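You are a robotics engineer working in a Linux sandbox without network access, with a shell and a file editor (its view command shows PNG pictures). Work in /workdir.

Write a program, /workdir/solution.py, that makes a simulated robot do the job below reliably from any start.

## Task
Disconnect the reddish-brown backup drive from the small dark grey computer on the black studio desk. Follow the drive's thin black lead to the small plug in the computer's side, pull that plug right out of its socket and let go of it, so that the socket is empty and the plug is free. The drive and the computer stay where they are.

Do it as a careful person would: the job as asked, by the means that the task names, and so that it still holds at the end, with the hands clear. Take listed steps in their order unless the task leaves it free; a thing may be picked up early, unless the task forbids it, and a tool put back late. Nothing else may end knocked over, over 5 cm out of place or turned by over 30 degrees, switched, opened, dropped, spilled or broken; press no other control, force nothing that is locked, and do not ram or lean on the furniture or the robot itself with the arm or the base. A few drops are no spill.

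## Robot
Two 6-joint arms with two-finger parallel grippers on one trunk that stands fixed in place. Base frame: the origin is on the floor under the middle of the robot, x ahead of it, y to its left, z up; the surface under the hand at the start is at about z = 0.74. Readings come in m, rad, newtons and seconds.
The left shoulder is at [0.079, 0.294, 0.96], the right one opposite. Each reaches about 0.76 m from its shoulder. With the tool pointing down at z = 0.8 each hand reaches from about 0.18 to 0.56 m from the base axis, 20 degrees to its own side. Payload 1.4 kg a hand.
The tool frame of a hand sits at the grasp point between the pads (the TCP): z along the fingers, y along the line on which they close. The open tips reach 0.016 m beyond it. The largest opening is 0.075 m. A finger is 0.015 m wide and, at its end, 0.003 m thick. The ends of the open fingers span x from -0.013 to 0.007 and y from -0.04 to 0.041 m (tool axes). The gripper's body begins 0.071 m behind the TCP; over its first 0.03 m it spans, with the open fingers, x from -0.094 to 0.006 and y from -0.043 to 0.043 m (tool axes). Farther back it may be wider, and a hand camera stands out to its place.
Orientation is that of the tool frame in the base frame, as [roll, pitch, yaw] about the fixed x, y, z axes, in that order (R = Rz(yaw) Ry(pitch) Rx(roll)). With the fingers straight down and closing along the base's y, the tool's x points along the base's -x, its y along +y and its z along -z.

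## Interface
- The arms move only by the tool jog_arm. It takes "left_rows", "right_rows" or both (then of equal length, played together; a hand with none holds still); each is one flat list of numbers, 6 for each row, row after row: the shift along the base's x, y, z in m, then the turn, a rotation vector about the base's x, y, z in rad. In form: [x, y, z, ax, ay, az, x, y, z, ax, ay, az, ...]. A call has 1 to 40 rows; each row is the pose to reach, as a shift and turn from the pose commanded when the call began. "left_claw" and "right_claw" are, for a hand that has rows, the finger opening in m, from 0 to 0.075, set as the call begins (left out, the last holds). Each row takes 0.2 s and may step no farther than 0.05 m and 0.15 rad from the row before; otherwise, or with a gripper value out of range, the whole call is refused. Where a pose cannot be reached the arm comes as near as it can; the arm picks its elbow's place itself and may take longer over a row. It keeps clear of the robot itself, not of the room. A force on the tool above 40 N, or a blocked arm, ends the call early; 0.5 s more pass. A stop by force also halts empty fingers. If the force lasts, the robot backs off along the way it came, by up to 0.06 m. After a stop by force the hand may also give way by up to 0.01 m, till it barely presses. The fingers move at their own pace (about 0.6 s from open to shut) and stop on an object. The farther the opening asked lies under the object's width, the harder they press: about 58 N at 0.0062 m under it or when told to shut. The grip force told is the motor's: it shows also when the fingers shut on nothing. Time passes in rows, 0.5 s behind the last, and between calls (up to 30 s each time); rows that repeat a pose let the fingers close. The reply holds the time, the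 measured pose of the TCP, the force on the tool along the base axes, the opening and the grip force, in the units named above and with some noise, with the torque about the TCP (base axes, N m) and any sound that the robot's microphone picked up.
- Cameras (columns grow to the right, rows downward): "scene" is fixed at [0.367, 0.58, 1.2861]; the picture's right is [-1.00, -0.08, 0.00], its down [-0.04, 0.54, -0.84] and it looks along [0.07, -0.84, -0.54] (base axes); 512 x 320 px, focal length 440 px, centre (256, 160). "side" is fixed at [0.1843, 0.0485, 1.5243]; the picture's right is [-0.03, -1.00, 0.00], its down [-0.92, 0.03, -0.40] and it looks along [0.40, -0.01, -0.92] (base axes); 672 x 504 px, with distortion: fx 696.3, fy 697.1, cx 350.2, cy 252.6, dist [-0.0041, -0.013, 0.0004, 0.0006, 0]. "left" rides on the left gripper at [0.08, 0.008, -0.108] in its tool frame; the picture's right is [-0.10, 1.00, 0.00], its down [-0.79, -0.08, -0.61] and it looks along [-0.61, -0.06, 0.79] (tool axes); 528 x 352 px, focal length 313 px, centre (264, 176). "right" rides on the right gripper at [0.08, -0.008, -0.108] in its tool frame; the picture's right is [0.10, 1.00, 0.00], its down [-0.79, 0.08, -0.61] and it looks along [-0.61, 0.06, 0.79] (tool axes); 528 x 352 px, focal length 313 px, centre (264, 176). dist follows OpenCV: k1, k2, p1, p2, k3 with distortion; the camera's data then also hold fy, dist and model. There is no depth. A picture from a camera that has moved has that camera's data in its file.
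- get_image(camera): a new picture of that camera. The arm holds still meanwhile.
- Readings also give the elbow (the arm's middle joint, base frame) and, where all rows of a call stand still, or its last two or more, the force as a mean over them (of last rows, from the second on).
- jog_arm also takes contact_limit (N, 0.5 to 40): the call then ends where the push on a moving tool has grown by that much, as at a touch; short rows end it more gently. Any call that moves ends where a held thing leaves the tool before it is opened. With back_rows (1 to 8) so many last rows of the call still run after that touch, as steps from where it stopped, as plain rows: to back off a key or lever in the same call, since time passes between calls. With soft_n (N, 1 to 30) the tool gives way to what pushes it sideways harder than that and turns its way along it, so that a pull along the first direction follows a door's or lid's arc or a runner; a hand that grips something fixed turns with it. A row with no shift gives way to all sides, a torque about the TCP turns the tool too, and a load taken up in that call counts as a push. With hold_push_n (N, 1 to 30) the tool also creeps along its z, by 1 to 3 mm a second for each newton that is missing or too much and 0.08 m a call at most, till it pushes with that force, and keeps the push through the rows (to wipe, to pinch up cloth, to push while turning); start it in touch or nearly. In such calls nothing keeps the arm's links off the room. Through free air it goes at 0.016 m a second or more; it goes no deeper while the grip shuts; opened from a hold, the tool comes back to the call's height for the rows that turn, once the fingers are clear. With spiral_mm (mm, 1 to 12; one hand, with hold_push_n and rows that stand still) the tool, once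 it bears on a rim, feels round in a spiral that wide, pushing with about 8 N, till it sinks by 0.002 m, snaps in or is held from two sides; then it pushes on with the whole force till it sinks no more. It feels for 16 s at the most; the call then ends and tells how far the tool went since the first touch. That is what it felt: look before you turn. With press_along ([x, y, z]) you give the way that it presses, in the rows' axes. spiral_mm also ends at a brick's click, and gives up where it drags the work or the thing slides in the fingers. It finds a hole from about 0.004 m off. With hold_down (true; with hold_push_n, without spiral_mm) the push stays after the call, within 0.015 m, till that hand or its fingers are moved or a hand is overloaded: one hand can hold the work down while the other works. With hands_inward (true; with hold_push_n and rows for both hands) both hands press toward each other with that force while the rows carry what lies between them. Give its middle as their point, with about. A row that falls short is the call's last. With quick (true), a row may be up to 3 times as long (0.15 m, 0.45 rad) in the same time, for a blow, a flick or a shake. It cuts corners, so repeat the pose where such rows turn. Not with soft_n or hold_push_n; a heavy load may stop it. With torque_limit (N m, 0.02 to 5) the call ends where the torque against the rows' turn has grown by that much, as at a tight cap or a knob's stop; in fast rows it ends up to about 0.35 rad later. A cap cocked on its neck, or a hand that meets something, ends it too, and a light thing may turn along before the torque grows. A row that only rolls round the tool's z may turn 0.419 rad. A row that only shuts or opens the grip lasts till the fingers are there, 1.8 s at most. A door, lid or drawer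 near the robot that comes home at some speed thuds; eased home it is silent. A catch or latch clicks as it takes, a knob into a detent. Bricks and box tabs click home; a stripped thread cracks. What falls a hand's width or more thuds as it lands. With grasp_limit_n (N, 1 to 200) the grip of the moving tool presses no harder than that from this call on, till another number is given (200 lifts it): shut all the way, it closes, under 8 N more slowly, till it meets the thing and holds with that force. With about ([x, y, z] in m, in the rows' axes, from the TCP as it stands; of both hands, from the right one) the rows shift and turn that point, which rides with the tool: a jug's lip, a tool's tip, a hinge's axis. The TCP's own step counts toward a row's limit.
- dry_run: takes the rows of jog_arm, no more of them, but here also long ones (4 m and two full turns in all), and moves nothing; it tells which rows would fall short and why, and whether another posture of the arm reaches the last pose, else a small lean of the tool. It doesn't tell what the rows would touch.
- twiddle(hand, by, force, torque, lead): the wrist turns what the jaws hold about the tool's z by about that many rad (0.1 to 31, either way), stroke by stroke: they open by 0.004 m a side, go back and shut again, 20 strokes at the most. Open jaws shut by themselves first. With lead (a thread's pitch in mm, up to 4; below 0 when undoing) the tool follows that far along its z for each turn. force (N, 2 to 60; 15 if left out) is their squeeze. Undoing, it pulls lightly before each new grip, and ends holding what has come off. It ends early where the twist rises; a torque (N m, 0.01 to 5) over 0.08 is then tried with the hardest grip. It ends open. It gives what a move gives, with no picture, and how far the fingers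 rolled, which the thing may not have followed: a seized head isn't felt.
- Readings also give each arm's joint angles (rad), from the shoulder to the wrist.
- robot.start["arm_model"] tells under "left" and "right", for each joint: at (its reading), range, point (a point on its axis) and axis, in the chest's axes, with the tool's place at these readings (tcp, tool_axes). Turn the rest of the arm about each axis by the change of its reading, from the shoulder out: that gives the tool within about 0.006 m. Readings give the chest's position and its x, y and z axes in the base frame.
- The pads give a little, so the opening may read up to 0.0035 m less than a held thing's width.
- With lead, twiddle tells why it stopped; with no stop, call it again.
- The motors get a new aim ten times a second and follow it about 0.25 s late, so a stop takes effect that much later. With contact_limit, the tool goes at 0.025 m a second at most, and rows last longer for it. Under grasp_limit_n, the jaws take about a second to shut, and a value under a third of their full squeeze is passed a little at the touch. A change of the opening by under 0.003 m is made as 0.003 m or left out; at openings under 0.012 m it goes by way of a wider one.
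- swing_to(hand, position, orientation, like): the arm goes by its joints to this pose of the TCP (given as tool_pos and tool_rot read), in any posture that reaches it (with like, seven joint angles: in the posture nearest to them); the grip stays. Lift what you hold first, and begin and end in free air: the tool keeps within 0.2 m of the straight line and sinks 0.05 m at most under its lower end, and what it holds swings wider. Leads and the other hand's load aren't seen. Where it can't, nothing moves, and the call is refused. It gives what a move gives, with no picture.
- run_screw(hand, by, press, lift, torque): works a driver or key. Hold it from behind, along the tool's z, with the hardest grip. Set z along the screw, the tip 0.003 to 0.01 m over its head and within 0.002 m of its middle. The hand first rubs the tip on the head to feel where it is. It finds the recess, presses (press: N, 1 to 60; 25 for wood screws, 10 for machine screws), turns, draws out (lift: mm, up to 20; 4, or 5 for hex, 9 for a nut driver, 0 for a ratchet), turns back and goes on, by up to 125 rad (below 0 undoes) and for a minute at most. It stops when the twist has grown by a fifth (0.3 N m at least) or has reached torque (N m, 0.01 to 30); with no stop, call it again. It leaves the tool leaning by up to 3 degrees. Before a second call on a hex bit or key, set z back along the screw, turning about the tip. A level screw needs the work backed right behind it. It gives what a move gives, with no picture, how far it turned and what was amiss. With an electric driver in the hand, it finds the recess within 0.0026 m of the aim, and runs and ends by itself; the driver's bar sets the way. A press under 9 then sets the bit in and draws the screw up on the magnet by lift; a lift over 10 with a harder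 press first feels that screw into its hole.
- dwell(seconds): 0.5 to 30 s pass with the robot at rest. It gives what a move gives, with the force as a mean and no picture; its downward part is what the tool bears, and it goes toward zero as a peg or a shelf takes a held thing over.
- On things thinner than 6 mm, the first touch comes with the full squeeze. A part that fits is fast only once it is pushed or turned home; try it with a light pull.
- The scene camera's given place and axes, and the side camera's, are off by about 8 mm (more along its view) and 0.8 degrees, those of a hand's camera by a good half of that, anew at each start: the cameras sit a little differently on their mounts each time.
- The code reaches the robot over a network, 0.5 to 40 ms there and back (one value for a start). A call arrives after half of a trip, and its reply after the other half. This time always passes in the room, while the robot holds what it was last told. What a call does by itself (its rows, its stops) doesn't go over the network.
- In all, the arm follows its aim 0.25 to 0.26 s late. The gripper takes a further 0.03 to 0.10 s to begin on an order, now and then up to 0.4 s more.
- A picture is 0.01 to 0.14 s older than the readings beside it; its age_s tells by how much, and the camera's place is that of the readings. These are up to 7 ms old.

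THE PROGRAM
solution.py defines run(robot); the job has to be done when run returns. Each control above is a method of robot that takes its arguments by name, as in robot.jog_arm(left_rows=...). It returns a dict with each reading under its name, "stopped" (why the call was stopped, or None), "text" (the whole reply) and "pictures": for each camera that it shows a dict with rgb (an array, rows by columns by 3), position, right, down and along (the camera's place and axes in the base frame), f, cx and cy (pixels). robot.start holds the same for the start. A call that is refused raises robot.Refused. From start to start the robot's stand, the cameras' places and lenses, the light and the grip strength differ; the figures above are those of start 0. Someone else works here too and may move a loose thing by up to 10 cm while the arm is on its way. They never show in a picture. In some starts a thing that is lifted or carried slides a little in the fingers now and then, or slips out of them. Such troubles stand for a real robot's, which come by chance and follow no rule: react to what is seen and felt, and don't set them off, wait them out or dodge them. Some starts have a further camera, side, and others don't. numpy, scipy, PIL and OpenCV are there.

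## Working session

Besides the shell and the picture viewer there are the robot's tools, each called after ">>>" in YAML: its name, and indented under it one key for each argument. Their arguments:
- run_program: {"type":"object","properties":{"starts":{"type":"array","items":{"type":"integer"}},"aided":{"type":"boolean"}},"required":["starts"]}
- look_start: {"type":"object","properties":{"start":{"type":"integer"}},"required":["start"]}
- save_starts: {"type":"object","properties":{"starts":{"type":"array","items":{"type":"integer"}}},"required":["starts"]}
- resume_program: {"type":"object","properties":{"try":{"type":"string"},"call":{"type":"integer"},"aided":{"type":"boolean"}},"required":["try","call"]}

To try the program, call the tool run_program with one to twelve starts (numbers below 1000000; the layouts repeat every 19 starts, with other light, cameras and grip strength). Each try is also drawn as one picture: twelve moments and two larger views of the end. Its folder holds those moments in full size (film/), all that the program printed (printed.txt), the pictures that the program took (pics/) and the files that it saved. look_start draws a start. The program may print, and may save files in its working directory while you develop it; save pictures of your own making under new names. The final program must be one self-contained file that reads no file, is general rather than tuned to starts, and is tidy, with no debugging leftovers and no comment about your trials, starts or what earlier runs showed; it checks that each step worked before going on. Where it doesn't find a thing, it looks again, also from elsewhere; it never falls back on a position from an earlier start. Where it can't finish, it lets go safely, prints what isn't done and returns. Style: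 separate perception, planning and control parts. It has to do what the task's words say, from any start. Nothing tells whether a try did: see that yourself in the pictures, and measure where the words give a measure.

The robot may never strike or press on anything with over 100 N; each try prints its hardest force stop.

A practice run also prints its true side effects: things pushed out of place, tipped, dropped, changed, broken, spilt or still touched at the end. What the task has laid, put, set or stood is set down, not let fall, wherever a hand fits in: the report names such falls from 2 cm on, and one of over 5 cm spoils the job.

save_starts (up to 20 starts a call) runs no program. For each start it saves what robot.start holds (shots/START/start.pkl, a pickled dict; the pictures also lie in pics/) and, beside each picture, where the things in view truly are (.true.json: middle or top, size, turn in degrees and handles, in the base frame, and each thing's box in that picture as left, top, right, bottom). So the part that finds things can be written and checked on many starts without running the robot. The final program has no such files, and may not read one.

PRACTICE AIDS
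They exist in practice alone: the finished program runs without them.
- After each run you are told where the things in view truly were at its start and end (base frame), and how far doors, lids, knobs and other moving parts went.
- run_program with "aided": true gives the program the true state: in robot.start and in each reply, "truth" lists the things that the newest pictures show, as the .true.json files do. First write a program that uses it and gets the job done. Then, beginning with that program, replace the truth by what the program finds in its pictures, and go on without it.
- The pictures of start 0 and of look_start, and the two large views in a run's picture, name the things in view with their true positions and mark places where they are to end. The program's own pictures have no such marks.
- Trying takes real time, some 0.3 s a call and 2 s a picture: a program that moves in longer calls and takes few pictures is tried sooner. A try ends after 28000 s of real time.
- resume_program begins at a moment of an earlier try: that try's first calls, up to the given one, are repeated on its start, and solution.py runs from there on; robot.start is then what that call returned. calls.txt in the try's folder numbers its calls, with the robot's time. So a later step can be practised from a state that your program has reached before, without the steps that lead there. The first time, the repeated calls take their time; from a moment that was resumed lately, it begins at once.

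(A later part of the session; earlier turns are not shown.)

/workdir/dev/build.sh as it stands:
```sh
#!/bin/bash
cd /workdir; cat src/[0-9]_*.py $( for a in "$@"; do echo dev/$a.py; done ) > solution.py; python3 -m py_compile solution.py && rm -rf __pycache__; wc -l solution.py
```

```bash
cd /workdir && cat src/2_plan.py src/3_ctl.py
```

```text
# ======================================================================================
# Planning
#
# Hand poses are given in the computer's frame. The left fingers close along its socket side
# and lean towards it, which keeps the hand camera above the plug and clear of the drive.
# ======================================================================================

WIDE_OPENING = 0.075
NARROW_OPENING = 0.036
FINGER_DROP = 0.017
DESK_CLEARANCE = 0.005


def rest_poses(side):
    """Fingers down, near the robot (base frame). Each leaves the fixed cameras another view of the desk."""
    places = np.array([(0.27, 0.21, 0.98), (0.25, 0.11, 1.00), (0.38, 0.22, 0.93)])
    mirror = (1, 1 if side == "left" else -1, 1)
    return [Pose(turn((0, np.pi, 0)), place * mirror) for place in places]


def hand_pose(position, lean_degrees, yaw_degrees=0.0):
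    fingers_down = np.array([[0.0, -1, 0], [-1, 0, 0], [0, 0, -1]])
    lean, yaw = np.radians([lean_degrees, yaw_degrees])
    return Pose(turn((0, 0, yaw)) @ turn((-lean, 0, 0)) @ fingers_down, np.asarray(position, float))


def viewpoints():
    """Poses from which the hand camera sees the whole socket side, the best first."""
    return [hand_pose((-0.03, 0.105, 0.150), 60, -6), hand_pose((0.01, 0.120, 0.145), 62, -6),
            hand_pose((-0.06, 0.095, 0.165), 54, 4)]


def approach_poses(socket):
    return [hand_pose(socket + (0, 0.062, 0.070), 45), hand_pose(socket + (0, 0.037, 0.034), 38)]


def steadying_pose(drive, back, height):
    """The right fingertips that far back from, and over, the bare top in front of the drive.

    The hand is side-on to the drive and nearly upright, so that its push runs through the soft wrist.
    """
    bare = max(drive[0] + (COMPUTER_SIZE[0] - DRIVE_SIZE[0]) / 2, 0.08)
    spot = COMPUTER_SIZE * (-0.5, -0.65, 1) + (0.35 * bare - back, 0, FINGER_DROP + height)
    return Pose(turn(np.radians([0, -8, 0])) @ hand_pose(spot, -13).rot, spot)


def grasp_pose(socket):
    """Fingertips on the plug's narrow sides, short of the case and only just below the plug."""
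    return hand_pose(socket + (0, BEZEL_DEPTH + 0.7 * PLUG_SIZE[1], 0.008), 35)


def set_down_pose(socket, drive):
    """Just over the desk, close to the case and towards the drive, where the lead has the most slack."""
    side = np.sign(drive[0] - socket[0])
    return hand_pose((socket[0] + 0.04 * side, 0.054, FINGER_DROP + DESK_CLEARANCE), 24, -12 * side)


def shift_along(frame, shift):
    """The step (base axes) for a shift that is given in the frame's axes."""
    return np.r_[frame.rot @ shift, np.zeros(3)]


def even_steps(step, pace):
    """Ever longer shares of the step, at most pace apart."""
    count = int(np.ceil(max(np.linalg.norm(step[:3]) / pace, np.linalg.norm(step[3:]) / (4 * pace), 1)))
    return np.arange(1, count + 1)[:, None] / count * step


def rows_for(route, pace):
    """Rows for jog_arm that follow the route (steps from its start) and pause at its end."""
    rows = [np.zeros(6)]
    for step in route:
        rows.extend(rows[-1] + even_steps(step - rows[-1], pace))
    return np.ravel(rows[1:] + rows[-1:]).tolist()


class Kinematics:
    """One arm's joint chain."""
    LIMIT_MARGINS = np.array([0.06, 0.06, 0.55, 0.15, 0.06, 0.06])
    MISS_WEIGHTS = np.repeat([1.0, 0.02], 3)
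    HAND_GAP = 0.15

    def __init__(self, start, side):
        self.side, self.other_side = side, "right" if side == "left" else "left"
        model = start["arm_model"][side]
        limits = np.array(model["range"])
        self.moving = limits[:, 1] > limits[:, 0]
        self.limits = limits[self.moving].T + (self.LIMIT_MARGINS, -self.LIMIT_MARGINS)
        self.zero, self.points, self.axes = (np.array(model[key])[self.moving] for key in ("at", "point", "axis"))
        self.chest = Pose(np.array(start["chest axes"]).T, np.array(start["chest position"]))
        self.tool = Pose(np.array(model["tool_axes"]).T, np.array(model["tcp"]))

    def pose(self, angles):
        pose = self.chest
        for point, rot in zip(self.points, turn(self.axes * (angles - self.zero)[:, None])):
            pose = pose @ Pose(rot, point - rot @ point)
        return pose @ self.tool

    def miss(self, angles, goal):
        return self.pose(angles).step_to(goal) * self.MISS_WEIGHTS

    def route(self, readings, goal):
        """Steps along the straight way to the goal, turned as little as keeps every joint off its limits."""
        start, other_hand = tool_pose(readings, self.side), tool_pose(readings, self.other_side).pos
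        gap = min(self.HAND_GAP, 0.9 * np.linalg.norm(start.pos - other_hand))
        angles = np.clip(np.array(readings[f"{self.side}_joint angles"])[self.moving], *self.limits)
        steps = []
        for step in even_steps(start.step_to(goal), 0.06):
            wanted = start.stepped(step)
            if np.linalg.norm(wanted.pos - other_hand) < gap:
                raise Trouble("the other hand is in the way")
            angles = least_squares(self.miss, angles, bounds=self.limits, args=(wanted,)).x
            nearest = self.pose(angles)
            if np.linalg.norm(nearest.pos - wanted.pos) > 0.005:
                raise Trouble("the arm cannot reach that far")
            steps.append(start.step_to(Pose(nearest.rot, wanted.pos)))
        return np.array(steps)


# ======================================================================================
# Control
# ======================================================================================

FAST, SLOW, CREEP = 0.03, 0.012, 0.004


class Body:
    """The robot and its latest readings, which both arms share."""

    def __init__(self, robot):
        self.robot, self.readings = robot, robot.start

    def jog(self, **arguments):
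        """Gives the reason where the call was stopped."""
        self.readings = self.robot.jog_arm(**arguments)
        return self.readings["stopped"]

    def shoot(self, camera):
        return self.robot.get_image(camera=camera)["pictures"][camera]


class Arm:
    """One arm. Its joints are soft, so it is steered by its readings.

    strain sums what was commanded but not followed; it grows when something holds the hand back.
    """
    STRAIN_LIMIT = 0.045

    def __init__(self, body, side):
        self.body, self.side = body, side
        self.kinematics = Kinematics(body.robot.start, side)
        self.clear_strain()

    @property
    def pose(self):
        return tool_pose(self.body.readings, self.side)

    @property
    def opening(self):
        return self.body.readings[f"{self.side}_opening"]

    @property
    def force(self):
        return self.body.readings[f"{self.side}_wrist_force"]

    def clear_strain(self):
        self.strain = np.zeros(6)

    def play(self, rows, **options):
        stopped = self.body.jog(**{f"{self.side}_rows": rows}, **options)
        if stopped:
            self.clear_strain()
            raise Trouble(f"the {self.side} arm was stopped ({stopped})")

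    def follow(self, route, pace):
        before = self.pose
        self.play(rows_for(route, pace))
        self.strain = self.strain + route[-1] - before.step_to(self.pose)

    def jog(self, step, pace):
        self.follow([step], pace)

    def reach(self, goal, tolerance, pace):
        """Go through free air to the goal, making up for the joints' friction."""
        self.clear_strain()
        for _ in range(6):
            route = self.kinematics.route(self.body.readings, goal)
            if np.abs(route[-1, :3]).max() < tolerance and np.linalg.norm(route[-1, 3:]) < 0.06:
                return
            self.follow(route, pace)
            if np.linalg.norm(self.strain[:3]) > self.STRAIN_LIMIT:
                raise Trouble(f"the {self.side} hand does not follow")

    def aim_at(self, goal, pace):
        """Command the goal and no more, so that the hand cannot jump past it when a load goes."""
        self.jog(self.kinematics.route(self.body.readings, goal)[-1] - self.strain, pace)

    def bear_down(self, force):
        """Go down until the fingertips press that hard. The push lasts until this arm is moved again."""
        self.clear_strain()
        start = self.pose.pos
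        for _ in range(10):
            self.jog(np.array([0, 0, -0.012, 0, 0, 0]), SLOW)
            if np.any(np.abs(self.pose.pos - start) > (0.02, 0.02, 0.055)):
                break
            if self.force[2] > force:
                return
        raise Trouble(f"the {self.side} hand finds no firm footing")

    def set_fingers(self, opening):
        self.body.jog(**{f"{self.side}_rows": [0.0] * 6 * 5, f"{self.side}_claw": opening})


class Unplugging:
    """The job's steps. Each raises Trouble where it did not work."""
    LEAST_SCORES = {"computer": 0.38, "side": 0.54, "plug": 0.35, "tracking": 0.22, "tongue": 0.35}
    PLAIN_SIGHTING = 0.50
    SEARCH_SPREAD = np.array([0.025, 0.025, 0.02, 0.07, 0.07, 0.07])
    TRACK_SPREAD = np.repeat([0.005, 0.02], 3)
    HELD_SPREAD = np.array([0.002, 0.006, 0.004, 0.08, 0.05, 0.03])
    PULL_STEP, PULL_STEPS = 0.007, 18
    STEADYING_FORCES = (15.0, 22.0)

    def __init__(self, robot):
        self.body = Body(robot)
        self.arm, self.helper = Arm(self.body, "left"), Arm(self.body, "right")
        self.camera = HandCamera(robot.start)
        self.fixed_cameras = [name for name in ("scene", "side") if name in robot.start["pictures"]]
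        self.strictness, self.drags = 1.0, 0
        self.bearing = self.drive = self.socket = self.seated_view = None
        self.close_in = self.steadying = self.has_gripped = False

    @property
    def hand(self):
        return self.bearing.hand(self.arm.pose)

    def go(self, hand, tolerance, pace):
        self.arm.reach(self.bearing.reading(hand), tolerance, pace)

    def look(self):
        return self.camera.take_in(self.body.shoot("left"), self.arm.opening)

    def seen(self, thing, score):
        return score > self.strictness * self.LEAST_SCORES[thing]

    def take_bearing(self, computer):
        """From the computer's pose in the hand camera's frame."""
        hand = computer.inverse() @ self.camera.tool
        self.bearing = Bearing.from_close_by(self.bearing.computer.rot, self.arm.pose, hand)

    def expected_computer(self):
        return self.camera.tool @ self.hand.inverse()

    def sight_computer(self):
        return find_computer([Picture(self.body.shoot(name)) for name in self.fixed_cameras])

    def locate(self):
        """Find the drive and the computer under it. While they show only faintly, move the hand and look again."""
        best = self.sight_computer()
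        for rest in rest_poses("left"):
            if best.score < self.PLAIN_SIGHTING:
                self.arm.reach(rest, 0.02, FAST)
                best = max(best, self.sight_computer(), key=lambda sighting: sighting.score)
        if not self.seen("computer", best.score):
            raise Trouble("the computer with the drive on it was not found")
        self.bearing, self.drive = Bearing(best.computer, at((0, 0, 0))), best.drive

    def views_of_side(self):
        """Yield a view from each viewpoint that shows the socket side."""
        for viewpoint in viewpoints():
            self.go(viewpoint, 0.008, FAST)
            if self.arm.opening < WIDE_OPENING - 0.005:
                self.arm.set_fingers(WIDE_OPENING)
            picture = self.look()
            computer, score = fit(picture, computer_shape(), self.expected_computer(), SIDE_MIDDLE,
                                  self.SEARCH_SPREAD, seeds=20000)
            if self.seen("side", score):
                self.take_bearing(computer)
                yield View(picture, computer)

    def find_plug(self):
        for view in self.views_of_side():
            socket, score = find_socket([view])
            if self.seen("plug", score):
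                self.socket, self.seated_view = socket, view
                return
        raise Trouble("no plug was found in the computer's side")

    def socket_is_empty(self):
        for view in self.views_of_side():
            return plug_in_socket(view, self.socket) < plug_in_socket(self.seated_view, self.socket) / 2
        raise Trouble("the socket could not be seen")

    def track(self, shape):
        """Take a new bearing from close by, on this part of the computer. Gives the view."""
        for _ in range(2):
            picture = self.look()
            computer, score = fit(picture, shape, self.expected_computer(), self.socket, self.TRACK_SPREAD)
            if self.seen("tracking", score):
                self.take_bearing(computer)
                return View(picture, computer)
        raise Trouble("the computer is no longer where it was seen")

    def approach(self):
        """Bring the open fingers close over the plug. The looks on the way refine the socket's place."""
        self.arm.set_fingers(NARROW_OPENING)
        self.close_in = True
        views = [self.seated_view]
        for waypoint in approach_poses(self.socket):
            self.go(waypoint, 0.005, SLOW)
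            views.append(self.track(computer_shape()))
        socket, score = find_socket(views)
        if not self.seen("plug", score) or np.linalg.norm(socket - self.socket) > 0.012:
            raise Trouble("the plug is not where it was first seen")
        self.socket = socket

    def steady(self):
        """Hold the computer down with the right hand, since a tight plug would drag it over the desk."""
        self.helper.set_fingers(0.0)
        self.helper.reach(self.bearing.computer @ steadying_pose(self.drive, 0.08, 0.08), 0.015, FAST)
        self.steadying = True
        self.helper.reach(self.bearing.computer @ steadying_pose(self.drive, 0.0, 0.025), 0.008, SLOW)
        self.helper.bear_down(self.STEADYING_FORCES[self.drags])

    def stop_steadying(self):
        """Lift the right hand straight off the computer, then back from the drive."""
        height = self.helper.pose.pos[2]
        lift = np.array([0, 0, 0.03 - self.helper.strain[2], 0, 0, 0])
        self.helper.follow([lift, lift + shift_along(self.bearing.computer, (-0.08, 0, 0.05))], SLOW)
        if self.helper.pose.pos[2] < height + 0.03:
            raise Trouble("the right hand did not come up")
        self.steadying = False

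    def straddle(self):
        """Bring the open fingers to either side of the plug."""
        grasp = grasp_pose(self.socket)
        for _ in range(3):
            self.go(grasp, 0.002, SLOW)
            self.track(computer_shape().joined(seated_plug_shape(), self.socket))
            if np.abs(self.hand.pos - grasp.pos).max() < 0.003:
                return
        raise Trouble("the fingers could not be placed at the plug")

    def check_grip(self):
        if abs(self.arm.opening - PLUG_SIZE[0]) > 0.0045:
            raise Trouble("the plug is not between the fingers")

    def grip(self):
        """Shut the fingers on the plug. Gives its pose in the tool's frame, midway between them."""
        seated = self.hand.inverse() @ at(self.socket)
        self.arm.set_fingers(0.0)
        self.arm.clear_strain()
        self.check_grip()
        self.has_gripped = True
        return Pose(seated.rot, seated.pos * (1, 0, 1))

    def tongue_is_clear(self, picture, held):
        plug, score = fit(picture, free_plug_shape(), self.camera.tool @ held, np.zeros(3), self.HELD_SPREAD)
        tip = self.expected_computer().inverse() @ plug @ at((0, BEZEL_DEPTH - TONGUE_LENGTH, 0))
        return self.seen("tongue", score) and tip.pos[1] > BEZEL_DEPTH + 0.005

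    def computer_came_along(self, picture, seated):
        """Whether the computer is as near to the hand camera as when the plug was gripped."""
        computer, score = fit(picture, computer_shape(), seated, self.socket, self.TRACK_SPREAD)
        gap = (computer.inverse() @ seated @ at(self.socket)).pos[1]
        return self.seen("tracking", score) and gap < TONGUE_LENGTH / 2

    def pull(self, held):
        """Pull straight back, a little harder each time, until the plug is right out."""
        seated, gripped_at = self.expected_computer(), self.hand.pos[1]
        for _ in range(self.PULL_STEPS):
            self.arm.jog(shift_along(self.bearing.computer, (0, self.PULL_STEP, 0)), CREEP)
            self.check_grip()
            travel = self.hand.pos[1] - gripped_at
            if travel < 1.5 * TONGUE_LENGTH:
                continue
            picture = self.look()
            if self.tongue_is_clear(picture, held):
                return
            if self.computer_came_along(picture, seated):
                self.drags += 1
                raise Trouble("the computer comes along with the plug")
            if travel > PLUG_SIZE[1] + TONGUE_LENGTH:
                return
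        raise Trouble("the plug does not come out under a firm pull")

    def set_down(self):
        """Lower the plug to the desk, as far as its lead allows."""
        goal = set_down_pose(self.socket, self.drive)
        self.arm.aim_at(self.bearing.reading(goal), CREEP)
        if self.hand.pos[2] > goal.pos[2] + 0.025:
            raise Trouble("the plug could not be lowered")

    def let_go(self):
        """Open the fingers and lift them off the plug and its lead."""
        self.arm.set_fingers(NARROW_OPENING)
        if self.arm.opening < NARROW_OPENING - 0.008:
            raise Trouble("the fingers did not open")
        height = self.hand.pos[2]
        self.arm.jog(shift_along(self.bearing.computer, (0, 0.015, 0.07)), SLOW)
        if self.hand.pos[2] < height + 0.02:
            raise Trouble("the hand did not come up")
        self.close_in = False

    def withdraw(self):
        """Leave both hands empty and clear of everything."""
        if self.close_in:
            self.arm.jog(-self.arm.strain, SLOW)
            self.let_go()
        if self.steadying:
            self.stop_steadying()
        for arm in (self.helper, self.arm):
            arm.reach(rest_poses(arm.side)[0], 0.02, FAST)

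    def attempt(self, number):
        """Do the job, or what is left of it. Later attempts accept fainter sightings."""
        self.strictness = max(1.0 - 0.15 * number, 0.7)
        self.locate()
        if self.has_gripped and self.socket_is_empty():
            return
        self.find_plug()
        self.approach()
        self.steady()
        self.straddle()
        self.pull(self.grip())
        self.set_down()
        self.let_go()
        self.stop_steadying()
        if not self.socket_is_empty():
            raise Trouble("the plug is still in its socket")


def succeeded(robot, step, *arguments):
    try:
        step(*arguments)
    except (Trouble, robot.Refused) as trouble:
        print(f"Trouble: {trouble}.")
        return False
    return True


def run(robot):
    job = Unplugging(robot)
    for number in range(5):
        unplugged = succeeded(robot, job.attempt, number)
        clear = any(succeeded(robot, job.withdraw) for _ in range(3))
        if unplugged or not clear or job.drags == len(job.STEADYING_FORCES):
            break
    print("The socket is empty and the plug is free." if unplugged else "Not done: the plug was not seen to be out.")
    if not clear:
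        print("Not done: the hands could not be moved clear.")
```

```bash
cd /workdir && sed -i 's|    bare = max(drive\[0\] + (COMPUTER_SIZE\[0\] - DRIVE_SIZE\[0\]) / 2, 0.08)|    bare = np.clip(drive[0] + (COMPUTER_SIZE[0] - DRIVE_SIZE[0]) / 2, 0.08, 0.11)|' src/2_plan.py && grep -n "bare =" src/2_plan.py && dev/build.sh && md5sum solution.py && awk 'length>120{print FILENAME": "FNR": "length}' solution.py; python3 -m pyflakes solution.py 2>&1 | head; grep -n -i -E "open\(|imwrite|truth|pickle|debug|start [0-9]|trial" solution.py; ls runs | tail -5
```

```text
42:    bare = np.clip(drive[0] + (COMPUTER_SIZE[0] - DRIVE_SIZE[0]) / 2, 0.08, 0.11)
844 solution.py
e5a796605aad9a4bd9fb6aa0b593309c  solution.py
python3.13: No module named pyflakes
028_start308
029_start16
029_start18
029_start19
029_start37
```

>>> run_program:
  starts: [400,401,402,403,404,405,406,407,408,409,410,411]

```text
start 400: the program ran to its end; ended at 65 s after 40 calls; force stops 0; side effects: none; picture: runs/030_start400/film.png
truly, at the start (base frame, m): backup drive plug middle [0.535, -0.018, 0.79], turned 81.0 degrees; typing key h middle [0.366, 0.155, 0.753], slid to -0.0 (shut 0.0, open 0.002); typing key j middle [0.366, 0.134, 0.753], slid to -0.0 (shut 0.0, open 0.002); typing key n middle [0.346, 0.149, 0.753], slid to -0.0 (shut 0.0, open 0.002); typing key u middle [0.386, 0.14, 0.753], slid to -0.0 (shut 0.0, open 0.002); typing key y middle [0.386, 0.161, 0.753], slid to -0.0 (shut 0.0, open 0.002); typing key g middle [0.366, 0.177, 0.753], slid to -0.0 (shut 0.0, open 0.002); typing key b middle [0.346, 0.171, 0.753], slid to -0.0 (shut 0.0, open 0.002); typing key m middle [0.346, 0.128, 0.753], slid to -0.0 (shut 0.0, open 0.002); typing key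 k middle [0.366, 0.112, 0.753], slid to -0.0 (shut 0.0, open 0.002); typing key i middle [0.386, 0.118, 0.753], slid to -0.0 (shut 0.0, open 0.002); typing key t middle [0.386, 0.183, 0.753], slid to -0.0 (shut 0.0, open 0.002); space bar middle [0.325, 0.16, 0.753], slid to -0.0 (shut 0.0, open 0.003); typing key seven middle [0.406, 0.146, 0.753], slid to -0.0 (shut 0.0, open 0.002); typing key six middle [0.406, 0.167, 0.753], slid to -0.0 (shut 0.0, open 0.002); typing key v middle [0.346, 0.192, 0.753], slid to -0.0 (shut 0.0, open 0.002)
truly, at the end (base frame, m): backup drive plug middle [0.577, -0.01, 0.748], turned 171.0 degrees; space bar middle [0.325, 0.16, 0.753], slid to -0.0 (shut 0.0, open 0.003); typing key c middle [0.346, 0.214, 0.753], slid to -0.0 (shut 0.0, open 0.002); typing key v middle [0.346, 0.192, 0.753], slid to -0.0 (shut 0.0, open 0.002); typing key x middle [0.346, 0.235, 0.753], slid to -0.0 (shut 0.0, open 0.002); typing key b middle [0.346, 0.171, 0.753], slid to -0.0 (shut 0.0, open 0.002); typing key z middle [0.346, 0.257, 0.753], slid to -0.0 (shut 0.0, open 0.002); typing key d middle [0.366, 0.22, 0.753], slid to -0.0 (shut 0.0, open 0.002); typing key f middle [0.366, 0.198, 0.753], slid to -0.0 (shut 0.0, open 0.002); typing key n middle [0.346, 0.149, 0.753], slid to -0.0 (shut 0.0, open 0.002); typing key s middle [0.366, 0.241, 0.753], slid to -0.0 (shut 0.0, open 0.002); typing key g middle [0.366, 0.177, 0.753], slid to -0.0 (shut 0.0, open 0.002); typing key a middle [0.366, 0.263, 0.753], slid to -0.0 (shut 0.0, open 0.002); typing key h middle [0.366, 0.155, 0.753], slid to -0.0 (shut 0.0, open 0.002); typing key m middle [0.346, 0.128, 0.753], slid to -0.0 (shut 0.0, open 0.002); typing key r middle [0.386, 0.204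, 0.753], slid to -0.0 (shut 0.0, open 0.002)
truly, parts that move: typing key h slides from 0 (shut) to 2 (open) mm: -0 at the start, -0 to -0 on the way, -0 at the end; typing key j slides from 0 (shut) to 2 (open) mm: -0 at the start, -0 to -0 on the way, -0 at the end; typing key n slides from 0 (shut) to 2 (open) mm: -0 at the start, -0 to -0 on the way, -0 at the end; typing key u slides from 0 (shut) to 2 (open) mm: -0 at the start, -0 to -0 on the way, -0 at the end; typing key y slides from 0 (shut) to 2 (open) mm: -0 at the start, -0 to -0 on the way, -0 at the end; typing key g slides from 0 (shut) to 2 (open) mm: -0 at the start, -0 to -0 on the way, -0 at the end; typing key b slides from 0 (shut) to 2 (open) mm: -0 at the start, -0 to -0 on the way, -0 at the end; typing key m slides from 0 (shut) to 2 (open) mm: -0 at the start, -0 to -0 on the way, -0 at the end
The socket is empty and the plug is free.

start 401: the program ran to its end; ended at 63 s after 38 calls; force stops 0; side effects: none; picture: runs/030_start401/film.png
truly, at the start (base frame, m): backup drive plug middle [0.485, -0.018, 0.79], turned 81.0 degrees; typing key k middle [0.316, 0.112, 0.753], slid to -0.0 (shut 0.0, open 0.002); typing key j middle [0.316, 0.134, 0.753], slid to -0.0 (shut 0.0, open 0.002); typing key m middle [0.296, 0.128, 0.753], slid to -0.0 (shut 0.0, open 0.002); typing key i middle [0.336, 0.118, 0.753], slid to -0.0 (shut 0.0, open 0.002); typing key comma middle [0.296, 0.106, 0.753], slid to -0.0 (shut 0.0, open 0.002); typing key u middle [0.336, 0.14, 0.753], slid to -0.0 (shut 0.0, open 0.002); typing key l middle [0.316, 0.091, 0.753], slid to -0.0 (shut 0.0, open 0.002); typing key o middle [0.336, 0.097, 0.753], slid to -0.0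 (shut 0.0, open 0.002); typing key n middle [0.296, 0.149, 0.753], slid to -0.0 (shut 0.0, open 0.002); typing key h middle [0.316, 0.155, 0.753], slid to -0.0 (shut 0.0, open 0.002); typing key full stop middle [0.296, 0.085, 0.753], slid to -0.0 (shut 0.0, open 0.002); typing key eight middle [0.356, 0.124, 0.753], slid to -0.0 (shut 0.0, open 0.002); typing key nine middle [0.356, 0.103, 0.753], slid to -0.0 (shut 0.0, open 0.002); typing key y middle [0.336, 0.161, 0.753], slid to -0.0 (shut 0.0, open 0.002); typing key seven middle [0.356, 0.146, 0.753], slid to -0.0 (shut 0.0, open 0.002)
truly, at the end (base frame, m): backup drive plug middle [0.522, -0.004, 0.747], turned 151.0 degrees; typing key c middle [0.296, 0.214, 0.753], slid to -0.0 (shut 0.0, open 0.002); typing key x middle [0.296, 0.235, 0.753], slid to -0.0 (shut 0.0, open 0.002); typing key v middle [0.296, 0.192, 0.753], slid to -0.0 (shut 0.0, open 0.002); typing key d middle [0.316, 0.22, 0.753], slid to -0.0 (shut 0.0, open 0.002); typing key f middle [0.316, 0.198, 0.753], slid to -0.0 (shut 0.0, open 0.002); typing key z middle [0.296, 0.257, 0.753], slid to -0.0 (shut 0.0, open 0.002); typing key b middle [0.296, 0.171, 0.753], slid to -0.0 (shut 0.0, open 0.002); typing key s middle [0.316, 0.241, 0.753], slid to -0.0 (shut 0.0, open 0.002); space bar middle [0.275, 0.16, 0.753], slid to -0.0 (shut 0.0, open 0.003); typing key g middle [0.316, 0.177, 0.753], slid to -0.0 (shut 0.0, open 0.002); typing key a middle [0.316, 0.263, 0.753], slid to -0.0 (shut 0.0, open 0.002); typing key n middle [0.296, 0.149, 0.753], slid to -0.0 (shut 0.0, open 0.002); typing key h middle [0.316, 0.155, 0.753], slid to -0.0 (shut 0.0, open 0.002); trackpad middle [0.318, -0.275, 0.744], turned -93.0 degrees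; typing key m middle [0.296, 0.128, 0.753], slid to -0.0 (shut 0.0, open 0.002)
truly, parts that move: typing key k slides from 0 (shut) to 2 (open) mm: -0 at the start, -0 to -0 on the way, -0 at the end; typing key j slides from 0 (shut) to 2 (open) mm: -0 at the start, -0 to -0 on the way, -0 at the end; typing key m slides from 0 (shut) to 2 (open) mm: -0 at the start, -0 to -0 on the way, -0 at the end; typing key i slides from 0 (shut) to 2 (open) mm: -0 at the start, -0 to -0 on the way, -0 at the end; typing key comma slides from 0 (shut) to 2 (open) mm: -0 at the start, -0 to -0 on the way, -0 at the end; typing key u slides from 0 (shut) to 2 (open) mm: -0 at the start, -0 to -0 on the way, -0 at the end; typing key l slides from 0 (shut) to 2 (open) mm: -0 at the start, -0 to -0 on the way, -0 at the end; typing key o slides from 0 (shut) to 2 (open) mm: -0 at the start, -0 to -0 on the way, -0 at the end
The socket is empty and the plug is free.

start 402: the program ran to its end; ended at 65 s after 40 calls; force stops 0; side effects: none; picture: runs/030_start402/film.png
truly, at the start (base frame, m): backup drive plug middle [0.535, 0.032, 0.79], turned 81.0 degrees; trackpad middle [0.368, -0.225, 0.744], turned -93.0 degrees; backup start button middle [0.576, -0.17, 0.889], slid to -0.0 (shut 0.0, open 0.003); computer middle [0.57, -0.1, 0.797], turned -90.0 degrees; backup drive middle [0.61, -0.12, 0.912], turned -90.0 degrees; lock key middle [0.4, 0.005, 0.753], slid to -0.0 (shut 0.0, open 0.003); typing key full stop middle [0.346, 0.135, 0.753], slid to -0.0 (shut 0.0, open 0.002); typing key comma middle [0.346, 0.156, 0.753], slid to -0.0 (shut 0.0, open 0.002); typing key solidus middle [0.346, 0.113, 0.753], slid to -0.0 (shut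 0.0, open 0.002); typing key m middle [0.346, 0.178, 0.753], slid to -0.0 (shut 0.0, open 0.002); typing key l middle [0.366, 0.141, 0.753], slid to -0.0 (shut 0.0, open 0.002); typing key semicolon middle [0.366, 0.119, 0.753], slid to -0.0 (shut 0.0, open 0.002); typing key k middle [0.366, 0.162, 0.753], slid to -0.0 (shut 0.0, open 0.002); typing key n middle [0.346, 0.199, 0.753], slid to -0.0 (shut 0.0, open 0.002); space bar middle [0.325, 0.21, 0.753], slid to -0.0 (shut 0.0, open 0.003); typing key j middle [0.366, 0.184, 0.753], slid to -0.0 (shut 0.0, open 0.002)
truly, at the end (base frame, m): backup drive plug middle [0.575, 0.051, 0.748], turned 144.0 degrees; space bar middle [0.325, 0.21, 0.753], slid to -0.0 (shut 0.0, open 0.003); typing key n middle [0.346, 0.199, 0.753], slid to -0.0 (shut 0.0, open 0.002); typing key b middle [0.346, 0.221, 0.753], slid to -0.0 (shut 0.0, open 0.002); typing key m middle [0.346, 0.178, 0.753], slid to -0.0 (shut 0.0, open 0.002); typing key v middle [0.346, 0.242, 0.753], slid to -0.0 (shut 0.0, open 0.002); typing key comma middle [0.346, 0.156, 0.753], slid to -0.0 (shut 0.0, open 0.002); typing key c middle [0.346, 0.264, 0.753], slid to -0.0 (shut 0.0, open 0.002); typing key h middle [0.366, 0.205, 0.753], slid to -0.0 (shut 0.0, open 0.002); typing key g middle [0.366, 0.227, 0.753], slid to -0.0 (shut 0.0, open 0.002); typing key j middle [0.366, 0.184, 0.753], slid to -0.0 (shut 0.0, open 0.002); typing key f middle [0.366, 0.248, 0.753], slid to -0.0 (shut 0.0, open 0.002); typing key full stop middle [0.346, 0.135, 0.753], slid to -0.0 (shut 0.0, open 0.002); typing key k middle [0.366, 0.162, 0.753], slid to -0.0 (shut 0.0, open 0.002); typing key x middle [0.346, 0.285, 0.753], slid to -0.0 (shut 0.0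, open 0.002); typing key d middle [0.366, 0.27, 0.753], slid to -0.0 (shut 0.0, open 0.002)
truly, parts that move: backup start button slides from 0 (shut) to 3 (open) mm: -0 at the start, -0 to -0 on the way, -0 at the end; lock key slides from 0 (shut) to 3 (open) mm: -0 at the start, -0 to -0 on the way, -0 at the end; typing key full stop slides from 0 (shut) to 2 (open) mm: -0 at the start, -0 to -0 on the way, -0 at the end; typing key comma slides from 0 (shut) to 2 (open) mm: -0 at the start, -0 to -0 on the way, -0 at the end; typing key solidus slides from 0 (shut) to 2 (open) mm: -0 at the start, -0 to -0 on the way, -0 at the end; typing key m slides from 0 (shut) to 2 (open) mm: -0 at the start, -0 to -0 on the way, -0 at the end; typing key l slides from 0 (shut) to 2 (open) mm: -0 at the start, -0 to -0 on the way, -0 at the end; typing key semicolon slides from 0 (shut) to 2 (open) mm: -0 at the start, -0 to -0 on the way, -0 at the end
The socket is empty and the plug is free.

start 403: the program ran to its end; ended at 63 s after 38 calls; force stops 0; side effects: none; picture: runs/030_start403/film.png
truly, at the start (base frame, m): backup drive plug middle [0.535, -0.018, 0.79], turned 81.0 degrees; typing key j middle [0.366, 0.134, 0.753], slid to -0.0 (shut 0.0, open 0.002); typing key u middle [0.386, 0.14, 0.753], slid to -0.0 (shut 0.0, open 0.002); typing key h middle [0.366, 0.155, 0.753], slid to -0.0 (shut 0.0, open 0.002); typing key i middle [0.386, 0.118, 0.753], slid to -0.0 (shut 0.0, open 0.002); typing key k middle [0.366, 0.112, 0.753], slid to -0.0 (shut 0.0, open 0.002); typing key m middle [0.346, 0.128, 0.753], slid to -0.0 (shut 0.0, open 0.002); typing key n middle [0.346, 0.149, 0.753], slid to -0.0 (shut 0.0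, open 0.002); typing key y middle [0.386, 0.161, 0.753], slid to -0.0 (shut 0.0, open 0.002); typing key seven middle [0.406, 0.146, 0.753], slid to -0.0 (shut 0.0, open 0.002); typing key eight middle [0.406, 0.124, 0.753], slid to -0.0 (shut 0.0, open 0.002); typing key comma middle [0.346, 0.106, 0.753], slid to -0.0 (shut 0.0, open 0.002); typing key g middle [0.366, 0.177, 0.753], slid to -0.0 (shut 0.0, open 0.002); typing key o middle [0.386, 0.097, 0.753], slid to -0.0 (shut 0.0, open 0.002); typing key b middle [0.346, 0.171, 0.753], slid to -0.0 (shut 0.0, open 0.002); typing key l middle [0.366, 0.091, 0.753], slid to -0.0 (shut 0.0, open 0.002)
truly, at the end (base frame, m): backup drive plug middle [0.576, -0.001, 0.748], turned 146.0 degrees; space bar middle [0.325, 0.16, 0.753], slid to -0.0 (shut 0.0, open 0.003); typing key c middle [0.346, 0.214, 0.753], slid to -0.0 (shut 0.0, open 0.002); typing key v middle [0.346, 0.192, 0.753], slid to -0.0 (shut 0.0, open 0.002); typing key x middle [0.346, 0.235, 0.753], slid to -0.0 (shut 0.0, open 0.002); typing key b middle [0.346, 0.171, 0.753], slid to -0.0 (shut 0.0, open 0.002); typing key z middle [0.346, 0.257, 0.753], slid to -0.0 (shut 0.0, open 0.002); typing key f middle [0.366, 0.198, 0.753], slid to -0.0 (shut 0.0, open 0.002); typing key n middle [0.346, 0.149, 0.753], slid to -0.0 (shut 0.0, open 0.002); typing key d middle [0.366, 0.22, 0.753], slid to -0.0 (shut 0.0, open 0.002); typing key g middle [0.366, 0.177, 0.753], slid to -0.0 (shut 0.0, open 0.002); typing key h middle [0.366, 0.155, 0.753], slid to -0.0 (shut 0.0, open 0.002); typing key a middle [0.366, 0.263, 0.753], slid to -0.0 (shut 0.0, open 0.002); typing key m middle [0.346, 0.128, 0.753], slid to -0.0 (shut 0.0, open 0.002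); typing key r middle [0.386, 0.204, 0.753], slid to -0.0 (shut 0.0, open 0.002); typing key t middle [0.386, 0.183, 0.753], slid to -0.0 (shut 0.0, open 0.002)
truly, parts that move: typing key j slides from 0 (shut) to 2 (open) mm: -0 at the start, -0 to -0 on the way, -0 at the end; typing key u slides from 0 (shut) to 2 (open) mm: -0 at the start, -0 to -0 on the way, -0 at the end; typing key h slides from 0 (shut) to 2 (open) mm: -0 at the start, -0 to -0 on the way, -0 at the end; typing key i slides from 0 (shut) to 2 (open) mm: -0 at the start, -0 to -0 on the way, -0 at the end; typing key k slides from 0 (shut) to 2 (open) mm: -0 at the start, -0 to -0 on the way, -0 at the end; typing key m slides from 0 (shut) to 2 (open) mm: -0 at the start, -0 to -0 on the way, -0 at the end; typing key n slides from 0 (shut) to 2 (open) mm: -0 at the start, -0 to -0 on the way, -0 at the end; typing key y slides from 0 (shut) to 2 (open) mm: -0 at the start, -0 to -0 on the way, -0 at the end
The socket is empty and the plug is free.

start 404: the program ran to its end; ended at 67 s after 40 calls; force stops 0; side effects: none; picture: runs/030_start404/film.png
truly, at the start (base frame, m): backup drive plug middle [0.485, -0.018, 0.79], turned 81.0 degrees; backup start button middle [0.526, -0.22, 0.889], slid to -0.0 (shut 0.0, open 0.003); typing key k middle [0.316, 0.112, 0.753], slid to -0.0 (shut 0.0, open 0.002); typing key i middle [0.336, 0.118, 0.753], slid to -0.0 (shut 0.0, open 0.002); typing key j middle [0.316, 0.134, 0.753], slid to -0.0 (shut 0.0, open 0.002); typing key o middle [0.336, 0.097, 0.753], slid to -0.0 (shut 0.0, open 0.002); typing key comma middle [0.296, 0.106, 0.753], slid to -0.0 (shut 0.0, open 0.002); typing key l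 middle [0.316, 0.091, 0.753], slid to -0.0 (shut 0.0, open 0.002); typing key m middle [0.296, 0.128, 0.753], slid to -0.0 (shut 0.0, open 0.002); typing key u middle [0.336, 0.14, 0.753], slid to -0.0 (shut 0.0, open 0.002); backup drive middle [0.56, -0.17, 0.912], turned -90.0 degrees; typing key eight middle [0.356, 0.124, 0.753], slid to -0.0 (shut 0.0, open 0.002); typing key nine middle [0.356, 0.103, 0.753], slid to -0.0 (shut 0.0, open 0.002); typing key full stop middle [0.296, 0.085, 0.753], slid to -0.0 (shut 0.0, open 0.002); typing key h middle [0.316, 0.155, 0.753], slid to -0.0 (shut 0.0, open 0.002); typing key n middle [0.296, 0.149, 0.753], slid to -0.0 (shut 0.0, open 0.002)
truly, at the end (base frame, m): backup drive plug middle [0.523, -0.003, 0.748], turned 152.0 degrees; typing key c middle [0.296, 0.214, 0.753], slid to -0.0 (shut 0.0, open 0.002); typing key x middle [0.296, 0.235, 0.753], slid to -0.0 (shut 0.0, open 0.002); typing key v middle [0.296, 0.192, 0.753], slid to -0.0 (shut 0.0, open 0.002); typing key d middle [0.316, 0.22, 0.753], slid to -0.0 (shut 0.0, open 0.002); typing key f middle [0.316, 0.198, 0.753], slid to -0.0 (shut 0.0, open 0.002); typing key z middle [0.296, 0.257, 0.753], slid to -0.0 (shut 0.0, open 0.002); typing key b middle [0.296, 0.171, 0.753], slid to -0.0 (shut 0.0, open 0.002); typing key s middle [0.316, 0.241, 0.753], slid to -0.0 (shut 0.0, open 0.002); space bar middle [0.275, 0.16, 0.753], slid to -0.0 (shut 0.0, open 0.003); typing key g middle [0.316, 0.177, 0.753], slid to -0.0 (shut 0.0, open 0.002); typing key r middle [0.336, 0.204, 0.753], slid to -0.0 (shut 0.0, open 0.002); typing key e middle [0.336, 0.226, 0.753], slid to -0.0 (shut 0.0, open 0.002); typing key a middle [0.316, 0.263,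 0.753], slid to -0.0 (shut 0.0, open 0.002); typing key n middle [0.296, 0.149, 0.753], slid to -0.0 (shut 0.0, open 0.002); typing key t middle [0.336, 0.183, 0.753], slid to -0.0 (shut 0.0, open 0.002)
truly, parts that move: backup start button slides from 0 (shut) to 3 (open) mm: -0 at the start, -0 to -0 on the way, -0 at the end; typing key k slides from 0 (shut) to 2 (open) mm: -0 at the start, -0 to -0 on the way, -0 at the end; typing key i slides from 0 (shut) to 2 (open) mm: -0 at the start, -0 to -0 on the way, -0 at the end; typing key j slides from 0 (shut) to 2 (open) mm: -0 at the start, -0 to -0 on the way, -0 at the end; typing key o slides from 0 (shut) to 2 (open) mm: -0 at the start, -0 to -0 on the way, -0 at the end; typing key comma slides from 0 (shut) to 2 (open) mm: -0 at the start, -0 to -0 on the way, -0 at the end; typing key l slides from 0 (shut) to 2 (open) mm: -0 at the start, -0 to -0 on the way, -0 at the end; typing key m slides from 0 (shut) to 2 (open) mm: -0 at the start, -0 to -0 on the way, -0 at the end
The socket is empty and the plug is free.

start 405: the program ran to its end; ended at 64 s after 39 calls; force stops 0; side effects: none; picture: runs/030_start405/film.png
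truly, at the start (base frame, m): backup drive plug middle [0.535, 0.032, 0.79], turned 81.0 degrees; typing key m middle [0.346, 0.178, 0.753], slid to -0.0 (shut 0.0, open 0.002); typing key j middle [0.366, 0.184, 0.753], slid to -0.0 (shut 0.0, open 0.002); typing key n middle [0.346, 0.199, 0.753], slid to -0.0 (shut 0.0, open 0.002); typing key comma middle [0.346, 0.156, 0.753], slid to -0.0 (shut 0.0, open 0.002); typing key k middle [0.366, 0.162, 0.753], slid to -0.0 (shut 0.0, open 0.002); typing key h middle [0.366, 0.205, 0.753], slid to -0.0 (shut 0.0, open 0.002); space bar middle [0.325, 0.21, 0.753], slid to -0.0 (shut 0.0, open 0.003); typing key u middle [0.386, 0.19, 0.753], slid to -0.0 (shut 0.0, open 0.002); typing key b middle [0.346, 0.221, 0.753], slid to -0.0 (shut 0.0, open 0.002); typing key i middle [0.386, 0.168, 0.753], slid to -0.0 (shut 0.0, open 0.002); typing key l middle [0.366, 0.141, 0.753], slid to -0.0 (shut 0.0, open 0.002); typing key full stop middle [0.346, 0.135, 0.753], slid to -0.0 (shut 0.0, open 0.002); typing key y middle [0.386, 0.211, 0.753], slid to -0.0 (shut 0.0, open 0.002); typing key g middle [0.366, 0.227, 0.753], slid to -0.0 (shut 0.0, open 0.002); typing key o middle [0.386, 0.147, 0.753], slid to -0.0 (shut 0.0, open 0.002)
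truly, at the end (base frame, m): backup drive plug middle [0.575, 0.048, 0.748], turned 147.0 degrees; space bar middle [0.325, 0.21, 0.753], slid to -0.0 (shut 0.0, open 0.003); typing key n middle [0.346, 0.199, 0.753], slid to -0.0 (shut 0.0, open 0.002); typing key b middle [0.346, 0.221, 0.753], slid to -0.0 (shut 0.0, open 0.002); typing key m middle [0.346, 0.178, 0.753], slid to -0.0 (shut 0.0, open 0.002); typing key v middle [0.346, 0.242, 0.753], slid to -0.0 (shut 0.0, open 0.002); typing key comma middle [0.346, 0.156, 0.753], slid to -0.0 (shut 0.0, open 0.002); typing key h middle [0.366, 0.205, 0.753], slid to -0.0 (shut 0.0, open 0.002); typing key g middle [0.366, 0.227, 0.753], slid to -0.0 (shut 0.0, open 0.002); typing key j middle [0.366, 0.184, 0.753], slid to -0.0 (shut 0.0, open 0.002); typing key f middle [0.366, 0.248, 0.753], slid to -0.0 (shut 0.0, open 0.002); typing key full stop middle [0.346, 0.135, 0.753], slid to -0.0 (shut 0.0, open 0.002); typing key k middle [0.366, 0.162, 0.753], slid to -0.0 (shut 0.0, open 0.002); typing key x middle [0.346, 0.285, 0.753], slid to -0.0 (shut 0.0, open 0.002); trackpad middle [0.368, -0.225, 0.744], turned -93.0 degrees; typing key y middle [0.386, 0.211, 0.753], slid to -0.0 (shut 0.0, open 0.002)
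truly, parts that move: typing key m slides from 0 (shut) to 2 (open) mm: -0 at the start, -0 to -0 on the way, -0 at the end; typing key j slides from 0 (shut) to 2 (open) mm: -0 at the start, -0 to -0 on the way, -0 at the end; typing key n slides from 0 (shut) to 2 (open) mm: -0 at the start, -0 to -0 on the way, -0 at the end; typing key comma slides from 0 (shut) to 2 (open) mm: -0 at the start, -0 to -0 on the way, -0 at the end; typing key k slides from 0 (shut) to 2 (open) mm: -0 at the start, -0 to -0 on the way, -0 at the end; typing key h slides from 0 (shut) to 2 (open) mm: -0 at the start, -0 to -0 on the way, -0 at the end; space bar slides from 0 (shut) to 3 (open) mm: -0 at the start, -0 to -0 on the way, -0 at the end; typing key u slides from 0 (shut) to 2 (open) mm: -0 at the start, -0 to -0 on the way, -0 at the end
The socket is empty and the plug is free.

start 406: the program ran to its end; ended at 65 s after 39 calls; force stops 0; side effects: none; picture: runs/030_start406/film.png
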